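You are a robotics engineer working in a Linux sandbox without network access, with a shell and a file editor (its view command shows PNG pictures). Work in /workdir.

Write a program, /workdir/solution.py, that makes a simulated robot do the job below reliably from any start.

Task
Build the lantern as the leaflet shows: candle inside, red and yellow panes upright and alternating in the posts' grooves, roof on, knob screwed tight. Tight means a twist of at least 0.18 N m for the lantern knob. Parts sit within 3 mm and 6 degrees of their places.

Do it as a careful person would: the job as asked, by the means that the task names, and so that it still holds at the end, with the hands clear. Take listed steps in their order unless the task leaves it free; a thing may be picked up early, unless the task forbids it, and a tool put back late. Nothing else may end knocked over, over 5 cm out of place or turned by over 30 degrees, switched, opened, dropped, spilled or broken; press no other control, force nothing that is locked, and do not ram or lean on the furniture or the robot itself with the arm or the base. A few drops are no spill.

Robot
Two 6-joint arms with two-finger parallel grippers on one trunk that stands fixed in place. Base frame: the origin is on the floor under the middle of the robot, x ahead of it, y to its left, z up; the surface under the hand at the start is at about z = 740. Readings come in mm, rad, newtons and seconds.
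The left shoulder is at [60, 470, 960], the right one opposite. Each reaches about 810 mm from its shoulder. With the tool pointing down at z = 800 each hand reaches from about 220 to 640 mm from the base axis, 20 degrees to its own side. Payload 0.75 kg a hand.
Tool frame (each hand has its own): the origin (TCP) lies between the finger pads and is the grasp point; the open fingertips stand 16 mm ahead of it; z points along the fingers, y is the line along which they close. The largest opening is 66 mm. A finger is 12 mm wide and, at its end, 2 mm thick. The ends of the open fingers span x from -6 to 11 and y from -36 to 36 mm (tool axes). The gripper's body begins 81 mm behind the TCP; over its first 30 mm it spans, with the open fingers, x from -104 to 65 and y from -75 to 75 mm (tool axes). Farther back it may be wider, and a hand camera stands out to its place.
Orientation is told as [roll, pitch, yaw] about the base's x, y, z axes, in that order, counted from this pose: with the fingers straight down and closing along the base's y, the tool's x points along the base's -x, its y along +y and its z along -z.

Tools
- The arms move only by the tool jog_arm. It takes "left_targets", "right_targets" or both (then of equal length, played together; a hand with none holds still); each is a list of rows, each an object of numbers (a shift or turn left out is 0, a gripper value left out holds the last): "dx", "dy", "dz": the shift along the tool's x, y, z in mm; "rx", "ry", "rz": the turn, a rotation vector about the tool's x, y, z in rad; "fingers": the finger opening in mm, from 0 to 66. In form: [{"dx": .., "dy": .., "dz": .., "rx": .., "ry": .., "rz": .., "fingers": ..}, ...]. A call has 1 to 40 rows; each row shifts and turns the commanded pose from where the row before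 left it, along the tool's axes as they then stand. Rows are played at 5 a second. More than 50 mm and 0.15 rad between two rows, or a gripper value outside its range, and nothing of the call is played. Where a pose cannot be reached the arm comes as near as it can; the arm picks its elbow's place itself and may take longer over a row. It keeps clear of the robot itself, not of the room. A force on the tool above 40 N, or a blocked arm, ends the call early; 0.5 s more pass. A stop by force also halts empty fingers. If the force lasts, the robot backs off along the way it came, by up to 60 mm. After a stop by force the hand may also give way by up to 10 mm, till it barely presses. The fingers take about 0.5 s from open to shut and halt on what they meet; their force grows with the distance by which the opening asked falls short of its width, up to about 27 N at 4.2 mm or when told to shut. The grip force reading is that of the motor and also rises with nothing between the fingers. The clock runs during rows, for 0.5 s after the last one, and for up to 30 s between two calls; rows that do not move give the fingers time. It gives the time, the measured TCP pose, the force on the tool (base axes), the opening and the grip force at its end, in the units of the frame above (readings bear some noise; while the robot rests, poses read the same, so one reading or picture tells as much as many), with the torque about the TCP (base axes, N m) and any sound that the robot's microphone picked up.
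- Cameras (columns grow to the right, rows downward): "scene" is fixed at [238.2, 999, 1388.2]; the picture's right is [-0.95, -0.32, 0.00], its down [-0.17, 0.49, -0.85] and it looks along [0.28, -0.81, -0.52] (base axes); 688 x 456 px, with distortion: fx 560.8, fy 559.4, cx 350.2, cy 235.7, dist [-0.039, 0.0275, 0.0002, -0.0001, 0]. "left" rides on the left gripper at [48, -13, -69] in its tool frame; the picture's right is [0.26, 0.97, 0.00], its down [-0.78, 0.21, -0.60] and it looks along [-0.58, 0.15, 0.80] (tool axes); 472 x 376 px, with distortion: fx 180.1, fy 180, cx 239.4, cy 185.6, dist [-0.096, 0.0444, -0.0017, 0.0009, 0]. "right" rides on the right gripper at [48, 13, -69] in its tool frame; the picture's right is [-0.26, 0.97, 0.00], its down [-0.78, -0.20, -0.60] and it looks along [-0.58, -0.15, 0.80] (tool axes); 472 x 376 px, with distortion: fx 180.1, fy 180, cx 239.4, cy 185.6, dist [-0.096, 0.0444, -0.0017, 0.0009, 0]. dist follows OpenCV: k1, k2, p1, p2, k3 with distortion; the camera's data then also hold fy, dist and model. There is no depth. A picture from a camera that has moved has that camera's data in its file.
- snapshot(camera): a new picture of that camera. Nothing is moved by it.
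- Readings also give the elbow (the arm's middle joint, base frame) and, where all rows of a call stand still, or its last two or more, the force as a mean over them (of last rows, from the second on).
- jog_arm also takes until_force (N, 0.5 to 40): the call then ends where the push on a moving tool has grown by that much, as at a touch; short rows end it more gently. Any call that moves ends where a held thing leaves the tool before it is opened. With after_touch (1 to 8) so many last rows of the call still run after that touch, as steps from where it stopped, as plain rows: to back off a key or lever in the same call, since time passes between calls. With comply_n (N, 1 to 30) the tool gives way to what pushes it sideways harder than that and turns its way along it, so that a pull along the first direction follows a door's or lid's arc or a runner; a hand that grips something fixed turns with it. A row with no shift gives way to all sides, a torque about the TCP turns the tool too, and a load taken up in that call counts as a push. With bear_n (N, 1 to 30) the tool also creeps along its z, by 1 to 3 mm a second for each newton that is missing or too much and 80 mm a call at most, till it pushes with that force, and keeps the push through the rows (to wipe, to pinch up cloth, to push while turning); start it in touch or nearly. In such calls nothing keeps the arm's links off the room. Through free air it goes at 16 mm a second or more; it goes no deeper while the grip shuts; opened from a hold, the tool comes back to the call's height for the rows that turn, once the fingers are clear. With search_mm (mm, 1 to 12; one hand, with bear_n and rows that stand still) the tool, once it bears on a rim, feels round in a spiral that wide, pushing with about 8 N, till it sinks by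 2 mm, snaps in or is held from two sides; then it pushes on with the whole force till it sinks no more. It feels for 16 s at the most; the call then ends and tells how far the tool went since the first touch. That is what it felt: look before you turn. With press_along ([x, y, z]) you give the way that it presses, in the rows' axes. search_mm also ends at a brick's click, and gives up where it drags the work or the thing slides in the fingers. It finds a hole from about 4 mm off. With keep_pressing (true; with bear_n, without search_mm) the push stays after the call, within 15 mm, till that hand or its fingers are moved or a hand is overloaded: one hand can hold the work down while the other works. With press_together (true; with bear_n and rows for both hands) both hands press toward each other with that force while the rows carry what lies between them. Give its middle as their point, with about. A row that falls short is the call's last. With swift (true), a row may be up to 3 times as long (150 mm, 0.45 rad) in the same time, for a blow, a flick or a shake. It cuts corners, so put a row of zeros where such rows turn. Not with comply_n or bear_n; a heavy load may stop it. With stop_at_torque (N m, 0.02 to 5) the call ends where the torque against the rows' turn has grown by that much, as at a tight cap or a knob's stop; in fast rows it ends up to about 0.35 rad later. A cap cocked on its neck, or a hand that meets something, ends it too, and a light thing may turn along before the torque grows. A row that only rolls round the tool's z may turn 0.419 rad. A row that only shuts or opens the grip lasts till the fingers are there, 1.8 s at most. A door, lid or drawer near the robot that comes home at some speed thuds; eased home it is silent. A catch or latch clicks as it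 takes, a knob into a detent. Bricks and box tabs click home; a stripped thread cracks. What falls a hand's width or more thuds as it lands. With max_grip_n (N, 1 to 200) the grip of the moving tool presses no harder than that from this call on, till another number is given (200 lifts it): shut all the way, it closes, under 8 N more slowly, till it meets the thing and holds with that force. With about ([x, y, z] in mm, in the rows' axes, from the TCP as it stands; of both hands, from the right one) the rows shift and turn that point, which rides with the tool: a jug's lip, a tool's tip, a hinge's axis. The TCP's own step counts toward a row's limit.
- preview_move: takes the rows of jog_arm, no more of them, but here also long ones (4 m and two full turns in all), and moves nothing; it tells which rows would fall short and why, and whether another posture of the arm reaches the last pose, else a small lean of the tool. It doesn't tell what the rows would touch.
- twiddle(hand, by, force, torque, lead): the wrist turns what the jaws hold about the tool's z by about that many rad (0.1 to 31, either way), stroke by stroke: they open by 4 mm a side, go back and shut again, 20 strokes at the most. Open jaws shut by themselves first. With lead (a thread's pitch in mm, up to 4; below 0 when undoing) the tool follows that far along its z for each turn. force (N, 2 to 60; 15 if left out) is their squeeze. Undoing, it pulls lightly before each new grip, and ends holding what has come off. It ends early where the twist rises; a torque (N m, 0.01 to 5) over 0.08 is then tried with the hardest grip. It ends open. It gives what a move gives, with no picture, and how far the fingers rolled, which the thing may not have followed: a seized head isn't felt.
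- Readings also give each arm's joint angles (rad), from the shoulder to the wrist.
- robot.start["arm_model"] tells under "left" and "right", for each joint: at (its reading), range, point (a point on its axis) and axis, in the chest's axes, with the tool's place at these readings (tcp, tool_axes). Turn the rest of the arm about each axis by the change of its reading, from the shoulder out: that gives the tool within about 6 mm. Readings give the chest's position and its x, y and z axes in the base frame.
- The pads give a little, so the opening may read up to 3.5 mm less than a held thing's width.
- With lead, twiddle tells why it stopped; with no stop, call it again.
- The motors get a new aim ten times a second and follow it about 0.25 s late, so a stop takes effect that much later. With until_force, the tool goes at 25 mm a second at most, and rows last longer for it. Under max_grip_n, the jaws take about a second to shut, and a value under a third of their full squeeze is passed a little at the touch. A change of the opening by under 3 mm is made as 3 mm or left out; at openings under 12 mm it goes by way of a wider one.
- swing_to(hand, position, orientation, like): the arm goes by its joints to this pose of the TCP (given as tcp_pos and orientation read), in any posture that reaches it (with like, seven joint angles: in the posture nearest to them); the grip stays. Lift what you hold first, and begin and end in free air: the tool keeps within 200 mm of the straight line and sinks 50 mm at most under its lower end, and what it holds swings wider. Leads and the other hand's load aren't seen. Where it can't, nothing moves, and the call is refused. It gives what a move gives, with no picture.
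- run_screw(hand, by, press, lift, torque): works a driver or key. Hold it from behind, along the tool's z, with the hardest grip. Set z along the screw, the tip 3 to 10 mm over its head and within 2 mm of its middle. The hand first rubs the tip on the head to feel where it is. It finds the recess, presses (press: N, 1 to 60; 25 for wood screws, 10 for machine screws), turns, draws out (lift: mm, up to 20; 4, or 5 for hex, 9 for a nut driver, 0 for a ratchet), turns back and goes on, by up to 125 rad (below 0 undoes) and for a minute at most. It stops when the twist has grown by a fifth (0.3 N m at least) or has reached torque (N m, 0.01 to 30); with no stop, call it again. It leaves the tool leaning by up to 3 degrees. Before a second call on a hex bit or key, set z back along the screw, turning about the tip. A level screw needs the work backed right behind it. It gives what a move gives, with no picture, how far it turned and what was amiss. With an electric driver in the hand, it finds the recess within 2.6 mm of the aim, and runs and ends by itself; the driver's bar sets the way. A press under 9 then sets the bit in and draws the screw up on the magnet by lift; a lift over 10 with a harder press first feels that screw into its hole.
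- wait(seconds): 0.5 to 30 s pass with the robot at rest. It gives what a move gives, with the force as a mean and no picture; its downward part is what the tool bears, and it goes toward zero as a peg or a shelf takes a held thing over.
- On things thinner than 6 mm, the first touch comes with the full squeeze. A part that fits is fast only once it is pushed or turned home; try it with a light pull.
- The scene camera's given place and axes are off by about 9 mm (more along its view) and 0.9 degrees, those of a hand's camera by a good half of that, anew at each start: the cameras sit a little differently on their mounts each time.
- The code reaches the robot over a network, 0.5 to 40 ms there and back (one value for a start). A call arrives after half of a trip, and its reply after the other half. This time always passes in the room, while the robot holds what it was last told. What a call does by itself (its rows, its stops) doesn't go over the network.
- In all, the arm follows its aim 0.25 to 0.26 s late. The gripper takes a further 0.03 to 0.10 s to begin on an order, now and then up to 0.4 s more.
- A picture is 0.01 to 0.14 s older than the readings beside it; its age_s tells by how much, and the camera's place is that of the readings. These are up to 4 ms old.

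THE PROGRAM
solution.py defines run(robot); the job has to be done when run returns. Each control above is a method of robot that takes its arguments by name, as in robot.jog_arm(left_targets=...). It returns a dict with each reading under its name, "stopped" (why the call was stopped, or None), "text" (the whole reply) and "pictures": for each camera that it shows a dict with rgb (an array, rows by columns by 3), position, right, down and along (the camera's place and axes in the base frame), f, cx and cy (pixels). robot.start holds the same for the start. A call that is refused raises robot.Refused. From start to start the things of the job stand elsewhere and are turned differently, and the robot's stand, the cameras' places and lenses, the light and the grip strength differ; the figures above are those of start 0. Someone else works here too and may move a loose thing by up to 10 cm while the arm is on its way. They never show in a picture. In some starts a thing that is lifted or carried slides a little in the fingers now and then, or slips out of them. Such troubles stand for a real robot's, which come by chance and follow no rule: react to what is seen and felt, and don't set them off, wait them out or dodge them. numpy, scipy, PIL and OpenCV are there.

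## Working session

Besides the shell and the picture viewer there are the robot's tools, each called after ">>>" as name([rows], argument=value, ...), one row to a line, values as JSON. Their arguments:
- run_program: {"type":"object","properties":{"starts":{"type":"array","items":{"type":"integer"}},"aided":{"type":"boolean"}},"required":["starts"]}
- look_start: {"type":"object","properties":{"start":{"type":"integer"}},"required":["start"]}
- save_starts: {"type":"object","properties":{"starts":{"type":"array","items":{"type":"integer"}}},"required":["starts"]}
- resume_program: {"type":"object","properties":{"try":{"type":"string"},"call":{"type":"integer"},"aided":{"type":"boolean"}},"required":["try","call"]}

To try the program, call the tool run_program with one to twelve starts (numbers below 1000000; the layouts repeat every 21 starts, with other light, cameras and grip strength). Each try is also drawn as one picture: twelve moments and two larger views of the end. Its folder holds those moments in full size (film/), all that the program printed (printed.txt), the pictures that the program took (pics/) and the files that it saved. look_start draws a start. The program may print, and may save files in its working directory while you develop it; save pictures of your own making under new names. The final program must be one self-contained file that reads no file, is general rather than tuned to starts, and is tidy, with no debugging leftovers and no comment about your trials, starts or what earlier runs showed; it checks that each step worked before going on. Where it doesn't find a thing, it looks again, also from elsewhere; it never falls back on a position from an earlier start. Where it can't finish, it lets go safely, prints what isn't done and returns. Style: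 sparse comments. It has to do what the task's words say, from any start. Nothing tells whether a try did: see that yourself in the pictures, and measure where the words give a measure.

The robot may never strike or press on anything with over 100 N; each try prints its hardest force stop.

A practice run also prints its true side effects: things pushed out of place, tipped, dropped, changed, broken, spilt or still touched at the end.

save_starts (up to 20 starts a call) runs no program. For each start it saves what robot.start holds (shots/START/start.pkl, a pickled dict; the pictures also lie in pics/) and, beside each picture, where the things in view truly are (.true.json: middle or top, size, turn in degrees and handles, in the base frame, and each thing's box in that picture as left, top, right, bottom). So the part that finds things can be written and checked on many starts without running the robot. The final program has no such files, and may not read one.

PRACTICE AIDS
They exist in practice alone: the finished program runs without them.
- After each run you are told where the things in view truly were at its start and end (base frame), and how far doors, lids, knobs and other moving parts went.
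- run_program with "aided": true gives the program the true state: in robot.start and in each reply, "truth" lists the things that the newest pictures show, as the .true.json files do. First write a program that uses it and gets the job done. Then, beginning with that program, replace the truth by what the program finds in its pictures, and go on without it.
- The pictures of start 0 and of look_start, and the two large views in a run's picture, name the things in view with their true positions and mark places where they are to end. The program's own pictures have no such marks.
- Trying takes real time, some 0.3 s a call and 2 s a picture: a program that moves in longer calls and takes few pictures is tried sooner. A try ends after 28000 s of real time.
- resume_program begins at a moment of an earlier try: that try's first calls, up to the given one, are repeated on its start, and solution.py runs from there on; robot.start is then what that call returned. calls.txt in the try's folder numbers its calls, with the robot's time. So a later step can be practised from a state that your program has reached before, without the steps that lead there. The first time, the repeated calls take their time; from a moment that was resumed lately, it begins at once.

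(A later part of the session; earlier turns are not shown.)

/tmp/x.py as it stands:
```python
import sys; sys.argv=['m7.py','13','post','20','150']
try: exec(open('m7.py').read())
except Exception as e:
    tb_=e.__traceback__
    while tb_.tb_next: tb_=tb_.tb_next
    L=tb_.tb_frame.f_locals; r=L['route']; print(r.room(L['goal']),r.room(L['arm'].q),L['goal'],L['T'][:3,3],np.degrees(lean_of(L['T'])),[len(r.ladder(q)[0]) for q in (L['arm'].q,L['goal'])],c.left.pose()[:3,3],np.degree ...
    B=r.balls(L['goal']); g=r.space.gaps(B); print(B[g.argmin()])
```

```bash
cd /workdir && cat src/f_finds.py
```

```text
# ---------------------------------------------------------------- finding what has fallen

VOXEL = 5.0
PROBES = grid((-1, 0, 1), (-1, 0, 1), np.linspace(-1, 1, 7))
# The characters on the panes, row by row from the top.
PRINTS = {
    RED: '4442122222124 3475368888995 2466335544553 6888746556752 3335535201552 0024214555652 2366423444552 '
         '5787665454574 6765354243374 2344145465574 1255254354474 3366367777784 4454354322354',
    YELLOW: '3344433863345 3268767866788 3235435743455 3226556544455 2355346433345 2475664335765 2101663224751 '
            '2246863444686 3596652222666 3330574444741 3321673333851 4322796777962 4333542222542'}
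# A pane that lies flat mirrors the lamps and looks pale.
TINTS = {RED: [(1, .48, .42)], YELLOW: [(1.1, .97, .76), (1, .6, .5)], WOOD: [WOOD]}


def hints(view, colour, scene, X):
    """For points in the room: 1 if the picture shows the colour there, -1 if it does not, 0 if it cannot tell."""
    depth, due = view.render(scene)
    like, akin = (np.max([likeness(image, tint) for tint in TINTS[colour]], 0) for image in (view.img, due))
    if colour == WOOD:
        like = np.maximum(like * (view.img.max(-1) < .8), np.clip((.5 - view.img.max(-1)) / .12, 0, 1))
    like = cv2.morphologyEx(like.astype(np.float32), cv2.MORPH_CLOSE, np.ones((5, 5)))
    akin = cv2.dilate(np.nan_to_num(akin, nan=1).astype(np.float32), np.ones((5, 5))) > 0
    uv = view.project(X)
    value, front = sample(np.dstack([np.where(akin, np.minimum(2 * like - 1, 0), 2 * like - 1), cv2.erode(depth, np.ones((5, 5)))]), uv).T
    return value * view.sees(uv) * (apply(inv(view.T), X)[:, 2] < front + 8)


def carve(views, shape, scene, centre, size, allowed):
    """The (score, pose) at which a slender shape, leaning any way, best fills the space that shows its colour."""
    axes = [np.arange(a - size, a + size, VOXEL) for a in centre[:2]] + [TABLE_Z + np.arange(-VOXEL, 170, VOXEL) + 2]
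    X = grid(*axes)
    votes = np.array([hints(view, shape.solids[0].colour, scene, X) for view in views])
    value = np.where((X[:, 2] > TABLE_Z) & allowed(X), votes.sum(0) / (np.abs(votes).sum(0) + 1), -1)
    volume, half = value.reshape([len(a) for a in axes]), shape.corners.max(0) - shape.middle
    inner, outer = PROBES * np.maximum(half - 4, 0), PROBES[np.abs(PROBES).max(1) == 1] * (half + 12)
    rng, seeds = np.random.default_rng(0), X[value > .3]
    if not len(seeds):
        return 0.0, None

    def filled(points):
        cells = (np.einsum('nij,kj->ink', R.as_matrix(), points) + (P - X[0]).T[..., None]) / VOXEL
        return map_coordinates(volume, cells, order=1, cval=-1).mean(1)

    P, R = rng.choice(seeds, 30000), Rotation.random(30000, rng)
    for spread in 14 * .72 ** np.arange(10):
        score = filled(inner) - np.maximum(filled(outer) + .4, 0) - (P[:, 2] - TABLE_Z) / 1000
        best = np.argsort(-score)[:100].repeat(30)
        found = score[best[0]], tf(P[best[0]], R[best[0]].as_matrix()) @ tf(-shape.middle)
        noise = rng.normal(0, spread, (len(best), 6)) * rng.random((len(best), 1))
        P, R = P[best] + noise[:, :3], Rotation.from_rotvec(noise[:, 3:] / 40) * R[best]
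    return found


def end_over_end(shape):
    return tf(shape.middle) @ turn(ry(np.pi)) @ tf(-shape.middle)


def uprightness(views, pane):
    """Above 0 if the print on a pane stands the right way up."""
    colour, T, total = pane.shape.solids[0].colour, pane.pose(), 0.0
    due = cv2.resize(np.array([list(row) for row in PRINTS[colour].split()], np.float32), (26, 26))
    for view in views:
        ray = apply(inv(T), view.T[:3, 3]) - pane.shape.middle
        side = -np.sign(ray[1])
        X = grid(np.linspace(14, -14, 32), (-1.5 * side,), side * np.linspace(-14, 14, 32))[:, ::-1] + pane.shape.middle
        uv = view.project(apply(T, X))
        if view.sees(uv).all():
            green = sample(view.img, uv)[:, 1].reshape(32, 32) * (1 if colour == RED else -1)
            ink = green - cv2.GaussianBlur(green, (0, 0), 2.5)
            match = [cv2.matchTemplate(ink, d, cv2.TM_CCOEFF_NORMED).max() for d in (due, cv2.flip(due, -1))]
            total += (match[0] - match[1]) * (ray[1] / (ray @ ray)) ** 2
            print('    print', np.round(match, 2), round(abs(ray[1]) / (ray @ ray) * view.f[0], 2))  #dev
    return total


def gold_faces(views, post):
    """How gold each of a post's six faces looks, less a half; 0 for those that are not seen."""
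    T, total, weights = post.pose(), np.zeros(6), np.zeros(6)
    for view in views:
        eye = view.T[:3, 3]
        for k, face in enumerate(T @ turns(6)):
            X = apply(face, grid((9,), (0,), np.arange(14, 100, 6)))
            uv = view.project(X)
            weight = np.maximum(unit(eye - X) @ face[:3, 0] - .3, 0) * view.sees(uv) * np.minimum(view.f[0] / norm(eye - X), 1)
            total[k] += weight @ (likeness(sample(view.img, uv), GOLD) - .5)
            weights[k] += weight.sum()
    return total / (weights + 2)


class Rescue(Lookout):
    def pin_fallen(self, views, body, T):
        """Fits a fallen part's edges, each way round in which it may lie, and keeps the best."""
        belief, x, P, tries = self.belief, self.belief.x, self.belief.P, []
        rolls = turns(12)[:6] if body in self.posts else turns(1)
        ends = [np.eye(4), end_over_end(body.shape)] if body in self.posts else [np.eye(4)]
        for pose in [T @ end @ roll for end in ends for roll in rolls]:
            belief.x, belief.P, fits = x.copy(), P.copy(), []
            body.put(None, pose)
            body.loosen([3, 3, 5, .05, .05, .1], pose @ tf(body.shape.middle))
            for view in views:
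                self.take_in(view, [body])
                fits.append((body.fit, body.points + 1e-6))
            tries.append((np.average(np.array(fits)[:, 0], weights=np.array(fits)[:, 1]), belief.x, belief.P, pose))
        print('    pinned', body.name, np.round([t[0] for t in tries], 2))  #dev
        fit, belief.x, belief.P, body.seat = max(tries, key=first)
        body.seat = lift(max(TABLE_Z - apply(body.pose(), body.shape.corners)[:, 2].min(), 0)) @ body.seat
        return fit > .5

    def find_fallen(self, body):
        """Looks for a post or a pane below where it slipped, then farther and farther around."""
        drop, shunned, self.tried = np.r_[body.middle()[:2], TABLE_Z], [(0, 0, 0)], []
        self.stand_back()
        views = [self.look_around([])]

        def allowed(X):
            return self.within_bounds(X) & (cdist(X, shunned).min(1) > 30)

        def shows(centre, size):
            score, T = carve(views, body.shape, self.scene_without(body), centre, size, allowed)
            print('    carve', body.name, round(score, 2), T is not None and apply(T, body.shape.middle).round())  #dev
            if score > .15:
                body.put(None, T)
            return score > .15

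        for shift, size in [((0, 0), 120), ((0, 0), 180), ((0, 0), 240), *product(ring(190, 6), [160])]:
            place = drop + [*shift, 0]
            views += [self.glance(place, body) for _ in range(2 if len(views) > 1 else 3)]
            if shows(place, size):
                close = [self.glance(body.middle(), body, close=True) for _ in range(3)]
                views += close
                if shows(body.middle(), 110) and self.pin_fallen(close, body, body.pose()):
                    if body in self.panes and uprightness(close, body) < 0:
                        body.put(None, body.pose() @ end_over_end(body.shape), SEATED * 3)
                    body.missing = False
                    return
                shunned.append(body.middle())
        body.put(None, tf(drop))
        raise Trouble(f'the {body.name} cannot be found')
```

```bash
cd /workdir && cat dev/x.py && cat src/f_find.py
```

```text
from an import *
def test(c,p,v):
    x,P=c.belief.x.copy(),c.belief.P.copy(); posts=sorted(c.posts,key=lambda q:norm(q.middle()-p.middle()))[:2]; o=[]
    for s in (.012,.035):
        c.belief.x,c.belief.P=x.copy(),P.copy()
        for q in posts: q.loosen([0,0,0,s,s,.05],q.pose())
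        c.take_in(v,[b for b in c.placed() if b not in c.panes]); o.append([(POST_TOP*norm(c.belief[q.name][3:5]),q.fit,q.points,(c.base.pose()@q.seat)[:3,:3]@np.cross(c.belief[q.name][3:],UP*112)@unit(q.middle()-p.middle())) for q in posts])
    c.belief.x,c.belief.P=x,P; return np.array(o)
def one(run):
    d,L=logs(run); R=[]
    for n in sights(run):
        c,arm,b,k=at(run,n)
        if b[0] in c.panes and b[0].holder is c.base:
            with contextlib.redirect_stdout(io.StringIO()): v=c.sight(arm,*b)[0]
            R.append((run[2:].replace('start',''),n,test(c,b[0],v)))
            if (run,n)==('030_start1',341):
                for m in range(342,352):
                    if L[m][0]=='snapshot' and L[m][1]['camera']!='scene': v=view_at(c,run,m); c.doubt(c.base); R.append(('W',m,test(c,b[0],v)))
    return R
from multiprocessing import Pool
R=sum(Pool(2).map(one,['030_start1','030_start3','031_start11','031_start13','031_start17','031_start19']),[]); print(len(R))
for r,n,o in R:
    if o[1,:,0].max()>3.5 or r=='W': print(r,n,' | '.join(f'{o[0,i,0]:.1f}:{o[0,i,1]:.2f} -> {o[1,i,0]:.1f}({o[1,i,3]:.1f}):{o[1,i,1]:.2f}/{o[1,i,2]:.0f}' for i in (0,1)))
# ---------------------------------------------------------------- finding things on the table

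CELL = 4.0
MAP_X, MAP_Y = np.arange(230, 900, CELL), np.arange(-760, 860, CELL)
MAP = grid(MAP_X, MAP_Y).reshape(len(MAP_X), -1, 2)
OUTLOOKS = ((400, 430, 1070, 0, .1), (380, 170, 1060, 0, 0), (490, 140, 1040, -.5, .3), (460, 330, 1040, -1.4, 0),
            (570, 300, 1030, -2.7, -.5), (440, 230, 1030, 1.1, 0))
GLANCES = np.array([leaning((0, 0, 0), heading, tilt) @ tf((15, side * distance, -distance)) for heading, tilt, side, distance
                    in grid(circle(12), (0, -.35, .35, -.7, .7, -1, 1), (0, -.45, .45), (70, 120, 190, 250, 330))])


def lying(shape):
    T = turn(ry(np.pi / 2)) @ tf(-shape.middle)
    return lift(-apply(T, shape.corners)[:, 2].min()) @ T


def spun(yaws, T=np.eye(4)):
    return [turn(rz(yaw)) @ T for yaw in yaws]


# For each shape: a colour that gives it away, and the ways in which it then rests on the table.
FACING = np.linspace(-1.3, 1.3, 17)
SIGNS = {
    BASE: [(WOOD, spun(circle(6) / 6))],
    ROOF: [(RED, spun(circle(6) / 6))],
    POST_RACK: [(PINE, spun(np.pi + FACING))],
    PANE_RACK: [(PINE, spun(FACING - np.pi / 2))],
    CANDLE: [(GOLD, spun([0])), (GREY, spun([0]))],
    LYING_CANDLE: [(GOLD, spun(circle(20), lying(CANDLE)))],
    KNOB: [(GOLD, spun([0]) + spun(circle(16), lying(KNOB)))],
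}
SURROUNDINGS = Shape(*lathe(ANY, (34, -12), (34, 12)))


def chroma(rgb):
    rgb = np.asarray(rgb, np.float32)
    return (rgb - rgb.mean(-1, keepdims=True)) / (rgb.sum(-1, keepdims=True) + .1)


def likeness(rgb, colour):
    if colour == GREY:
        around = cv2.morphologyEx(rgb, cv2.MORPH_CLOSE, np.ones((9, 9)))
        dots = np.clip(((around - rgb).min(-1) - .04) / .15, 0, 1) * np.clip((around.min(-1) - .85) / .15, 0, 1)
        return cv2.dilate(dots, np.ones((3, 3)))
    seen, due = chroma(rgb), chroma(colour)
    along = seen @ unit(due).astype(np.float32)
    return np.clip((along / norm(due) - .4) / .35, 0, 1) * np.clip((along / (norm(seen) + 1e-6) - .9) / .06, 0, 1)


def covered(view, scene, margin=5):
    mask = np.zeros(view.free.shape, np.uint8)
    for shape, T in scene:
        for solid in shape.solids:
            uv = view.project(apply(T, solid.corners))
            if np.abs(uv).max() < 2000:
                cv2.fillConvexPoly(mask, cv2.convexHull(np.round(uv).astype(np.int32)), 1)
    return cv2.dilate(mask, np.ones((margin, margin))) > 0


def colour_map(views, colour, height, scene):
    """How much each cell of the table, at a height over it, shows a colour that the scene does not explain."""
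    X = np.dstack([MAP, np.full(MAP.shape[:2], TABLE_Z + height)])
    total = np.zeros((*MAP.shape[:2], 2))
    for view in views:
        free = view.free & ~covered(view, scene)
        uv = view.project(X)
        weight = view.sees(uv) * np.minimum(500 / norm(X - view.T[:3, 3]), 1.3) ** 2
        total += sample(np.dstack([likeness(view.img, colour) * free, free]).astype(np.float32), uv) * weight[..., None]
    return (total[..., 0] / np.maximum(total[..., 1], .5)).astype(np.float32)


def stencil(points):
    """A filter for the colour map that answers to a patch of this outline with none of its colour around."""
    size = int(norm(points).max() / CELL) + 6
    inside = np.zeros((2 * size + 1,) * 2, np.uint8)
    cv2.fillConvexPoly(inside, cv2.convexHull(np.round(points[:, ::-1] / CELL + size).astype(np.int32)), 1)
    rim = cv2.dilate(inside, np.ones((11, 11))) - cv2.dilate(inside, np.ones((3, 3)))
    return (inside / inside.sum() - rim / rim.sum()).astype(np.float32)


def gold_share(views, T, scene):
    """How much of the gold around it a knob at T would account for."""
    own, total = 0, 1e-6
    for view in views:
        around = covered(view, [(SURROUNDINGS, tf(apply(T, (0, 0, 14))))]) & view.free & ~covered(view, scene)
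        gold = likeness(view.img, GOLD) * around
        own, total = own + gold[covered(view, [(KNOB, T)], 3)].sum(), total + gold.sum()
    return own / total


def guesses(views, shape, colour, rests, scene, allowed):
    """Yields (strength, rough poses) for each place at which the colour hints at the shape."""
    corners = np.vstack([solid.corners for solid in shape.solids if solid.colour == colour])
    patches = [apply(rest, corners) for rest in rests]
    colours = colour_map(views, colour, patches[0][:, 2].mean(), scene)
    heat = np.array([cv2.filter2D(colours, -1, stencil(patch[:, :2] - patch[:, :2].mean(0)), borderType=cv2.BORDER_CONSTANT)
                     for patch in patches]) * allowed
    least = max(.25 * heat.max(), .15) if shape.radius > 80 else .04
    for _ in range(3 if shape.radius > 80 else 24 if colour == GREY else 8):
        best, i, j = np.unravel_index(heat.argmax(), heat.shape)
        here = heat[:, i, j].copy()
        if here[best] < least:
            return
        yield here[best], [tf((*(MAP[i, j] - patches[k][:, :2].mean(0)), TABLE_Z)) @ rests[k]
                           for k in np.argsort(-here)[:3 if shape.radius > 80 else 24] if here[k] > .6 * here[best]]
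        heat[:, norm(MAP - MAP[i, j]) < max(.4 * shape.radius, 24)] = 0


def align(views, group, T, scene, shift, spin, lean):
    """Slides and turns some (shape, seat) on the table from T to where their edges show best: (score, pose)."""
    pivot, members = apply(T, group[0][0].middle), [(shape, T @ seat) for shape, seat in group]
    fits = [(group[0][0].radius / 4, 0.0, np.zeros(6))]
    for view in views:
        outlines = [(Outline(view, *member, [m for m in members if m is not member] + scene), member[1]) for member in members]
        parts = [(view, outline, twist_slopes(view, M, outline.X, pivot)) for outline, M in outlines if len(outline) > 3]
        if parts:
            spread = np.diag([shift, shift, 150 * lean, lean, lean, spin]) ** 2
            fits.append((sum(len(outline) for _, outline, _ in parts), *search(parts, spread, .4 if lean else .15)))
    points, scores, _ = zip(*fits)
    d = max(fits, key=lambda fit: fit[0] * fit[1])[2]
    return np.average(scores, weights=points), tf(pivot + [*d[:2], 0], rz(d[5])) @ tf(-pivot) @ T


class Lookout(Cell):
    def scene_without(self, body):
        return [(b.shape, b.pose()) for b in self.placed() if body not in (b, b.root())]

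    def spot(self, views, body, near=None, radius=150, shunned=(), lean=0.0):
        """The (score, pose) at which a thing, with all that it bears, shows best on the table."""
        scene, found = self.scene_without(body), [(0.0, None, body.shape)]
        for view in views:
            self.take_in(view, [])
        allowed = np.minimum(*(norm(MAP - arm.shoulder[:2]) for arm in self.arms)) < 830
        allowed &= self.floor_gaps(MAP, [body]) > 0
        if self.span is not None:
            allowed &= self.within_bounds(MAP)
        for place in shunned:
            allowed &= norm(MAP - place[:2]) > 25
        if near is not None:
            allowed &= norm(MAP - near[:2]) < radius
        shapes = [CANDLE, LYING_CANDLE] if body is self.candle and body.tumbled else [body.shape]
        for shape, colour, rests in [(shape, *sign) for shape in shapes for sign in SIGNS[shape]]:
            group = [(shape, np.eye(4))] + [(b.shape, b.local()) for b in self.bodies if b.holder is body]
            for strength, poses in guesses(views, shape, colour, rests, scene, allowed):
                X = apply(poses[0], shape.points)
                best = sorted(views, key=lambda v: -v.sees(v.project(X)).mean() * v.f[0] / norm(X[0] - v.T[:3, 3]))[:3]
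                tries = sorted((align(best, group, T, scene, 5 + shape.radius / 20, .12, lean) for T in poses), key=first)
                for _, T in tries[-3 if shape is KNOB else -2:]:
                    score, T = align(best, group, T, scene, 3.5, .06, lean)
                    score *= gold_share(best, T, scene) ** 3 if shape is KNOB and score > .3 else 1
                    score *= self.floor_gaps(apply(T, shape.middle)[:2], [body]) > 0
                    found.append((score * (1 if body is self.candle else min(strength / .5, 1) ** .5), T, shape))
        print('    spot', body.name, ' '.join(f'{s:.2f}@{T[:2, 3].round()}' for s, T, _ in sorted(found[1:], key=first)[::-1][:3])) if not lean else None  #dev
        score, T, body.shape = max(found, key=first)
        if body is self.base and len(group) > 1 and score:
            score, T = max((align(views[-1:], group, T @ spin, scene, 2, .02, 0) for spin in turns(6)), key=first)
        return score, T

    def pin(self, view, body, T, shift):
        """Takes T for the place of a thing if the picture bears it out."""
        body.put(None, T)
        body.loosen([shift, shift, 0, 0, 0, .08], tf(body.middle()))
        self.take_in(view, [b for b in self.placed() if b is body or b.holder is body is not self.pane_rack])
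        fit, points = self.showing(body)
        body.missing = fit < .5 or points < 12
        return not body.missing

    def glance(self, point, body=None, close=False):
        """Looks at a point from a place where nothing is in the way; each call for it takes another one."""
        options = []
        for arm in self.arms:
            poses = tf(point) @ GLANCES
            postures = arm.solve(poses)
            costs = (strain(postures) + norm(GLANCES[:, :3, 3]) / (25 if close else 100) + np.abs(postures - arm.q).max(1) / 3
                     + 3 * (self.held(arm) is not None) + np.where(poses[:, 2, 3] > TABLE_Z + (50 if close else 220), 0, np.inf))
            for place in self.tried:
                costs += 3 * (norm((poses @ arm.camera.mount)[:, :3, 3] - place) < 90)
            options += [(costs[k], arm, poses[k], postures[k]) for k in np.flatnonzero(costs < np.inf)]
        spaces, best = {arm: Space(self, arm, alone=True) for arm in self.arms}, (np.inf,)
        targets = point + grid(*[(-15, 15)] * 2, (0,))
        for cost, arm, T, q in sorted(options, key=first):
            if cost >= best[0]:
                break
            held, move = self.held(arm), T @ inv(arm.pose())
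            if spaces[arm].gaps(arm.balls(q, T, arm.opening if held else 60, self.bulk(held, arm.pose()))).min() > 16:
                scene = [(b.shape, move @ b.pose() if b.root() is held else b.pose())
                         for b in self.placed() if body not in (b, b.root())]
                eye = apply(move, arm.camera.pose()[:3, 3])
                best = min(best, (cost + 6 * (cast(scene, eye, targets - eye)[0] < .97).mean(), arm, T), key=first)
        if best[0] == np.inf:
            return self.look_around()
        _, arm, T = best
        self.tried.append((T @ arm.camera.mount)[:3, 3])
        self.go(arm, T, None if self.held(arm) else 60, level=self.held(arm) in (self.base, self.roof))
        return self.look(arm, [b for b in self.placed() if body not in (b, b.root())])

    def confirm(self, body):
        """Looks for a part at its seat from other places. If it is there but askew, it counts as loose again."""
        holder, seat, askew, self.tried = body.holder, body.seat, [], []
        for _ in range(3):
            view = self.glance(apply(body.pose(), body.shape.middle * 1.6), body)
            wedged = body in self.panes and holder is self.base and self.post_lean([view]) > LEAN
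            body.put(holder, seat, SEATED * 6 + [0, 1, 3, 0, 0, 0])
            self.doubt(body)
            self.take_in(view)
            print('    confirm', body.name, f'{body.fit:.2f}/{body.points}', self.belief[body.name][:3].round(1))  #dev
            if body.seen(.55, 20) and self.in_seat(body, seat) and not wedged:
                body.put(holder, seat, SEATED * (1 if holder is self.base else 2))
                body.missing = False
                return True
            askew += [body.pose()] if body.seen(.75, 30) or wedged else []
        if len(askew) > 1:
            body.put(None, askew[-1], SEATED * 5)
            body.missing = False
        return not body.missing

    def find(self, body, views=()):
        """Looks for a thing on the table, from more and more places, and checks each find from close by."""
        near = None if body.seat is None else body.middle()
        places = grid((380, 520, 660), np.arange(-540, 700, 200), (TABLE_Z,))
        if near is not None:
            near[2] = TABLE_Z
            places = [near, near, *sorted(places, key=lambda place: norm(place - near))[:8]]
        views, shunned, self.tried = list(views), [], []
        for place in [None] * 3 * bool(views) + list(places):
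            if place is not None:
                views.append(self.glance(place, body))
            score, T = self.spot(views, body, shunned=shunned)
            if score > .4:
                middle = apply(T, body.shape.middle)
                body.put(None, T)
                tried, self.tried = self.tried, []
                views.append(self.glance(middle, body, close=body.tumbled and body.shape.radius < 80))
                self.tried += tried
                score, T = self.spot(views[-1:], body, middle, 50)
                if score > .45 and self.pin(views[-1], body, T, 3):
                    return
                shunned.append(middle)
        raise Trouble(f'the {body.name} cannot be found')

    def redness(self, pane, views):
        X, seen = apply(pane.pose(), grid((-22, 0, 22), (0,), (30, 50, 75, 95))), []
        others = [(p.shape, p.pose()) for p in self.panes if p is not pane]
        for view in views:
            eye, uv = view.T[:3, 3], view.project(X)
            clear = view.sees(uv) & (cast(others, eye, X - eye)[0] > 1) & (np.abs(unit(X - eye) @ pane.pose()[:3, 1]) > .3)
            rgb = sample(view.img, uv)[clear]
            seen += list(1 - rgb[:, 1] / np.maximum(rgb[:, 0], .05))
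        return np.median(seen) if len(seen) > 4 else .44

    def tell_colours(self, views):
        """The three reddest panes are the red ones."""
        for _ in range(6):
            levels = np.array([self.redness(pane, views) for pane in self.panes])
            print('    redness', levels.round(2))  #dev
            if (levels > .5).sum() == 3 or (levels < .38).sum() == 3:
                break
            views.append(self.glance(self.pane_rack.middle() + 60 * UP))
        for rank, k in enumerate(np.argsort(levels)):
            self.panes[k].shape = PANES[YELLOW if rank < 3 else RED]

    def outlooks(self):
        views = []
        for arm in self.arms:
            self.park(self.other(arm))
            for x, y, z, heading, tilt in OUTLOOKS:
                self.go(arm, leaning((x, arm.side * y, z), arm.side * heading, tilt), 36)
                views.append(self.look(arm, [], fingers=True))
        self.park(self.right)
        return views + [self.look_around([])]

    def survey(self):
        """Finds all things, and with them the errors of the arms and cameras."""
        views, large = self.outlooks(), [self.base, self.post_rack, self.roof, self.pane_rack]
        for body in large:
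            finds = sorted(((*self.spot([view], body, lean=.03), view) for view in views[:-1]), key=first)[::-1]
            if not any(self.pin(view, body, T, 30) for score, T, view in finds[:3] if score > .3):
                body.seat = None
        counts = dict.fromkeys(large, 0)
        for view in sorted(views, key=lambda view: -len(view.outlines)):
            self.take_in(view, [b for b in self.placed() if b not in self.panes])
            for body in large:
                counts[body] += body.seen(.5, 30)
        print('    counts', list(counts.values()))  #dev
        for body in large:
            if counts[body] < 2:
                body.seat = None
        for body in [*large, self.knob, self.candle]:
            if body.seat is None:
                self.find(body, views)
        self.tell_colours(views)
        X = np.vstack([apply(b.pose(), b.shape.corners) for b in self.bodies])[:, :2]
        self.span = np.array([X.min(0), X.max(0)])
```

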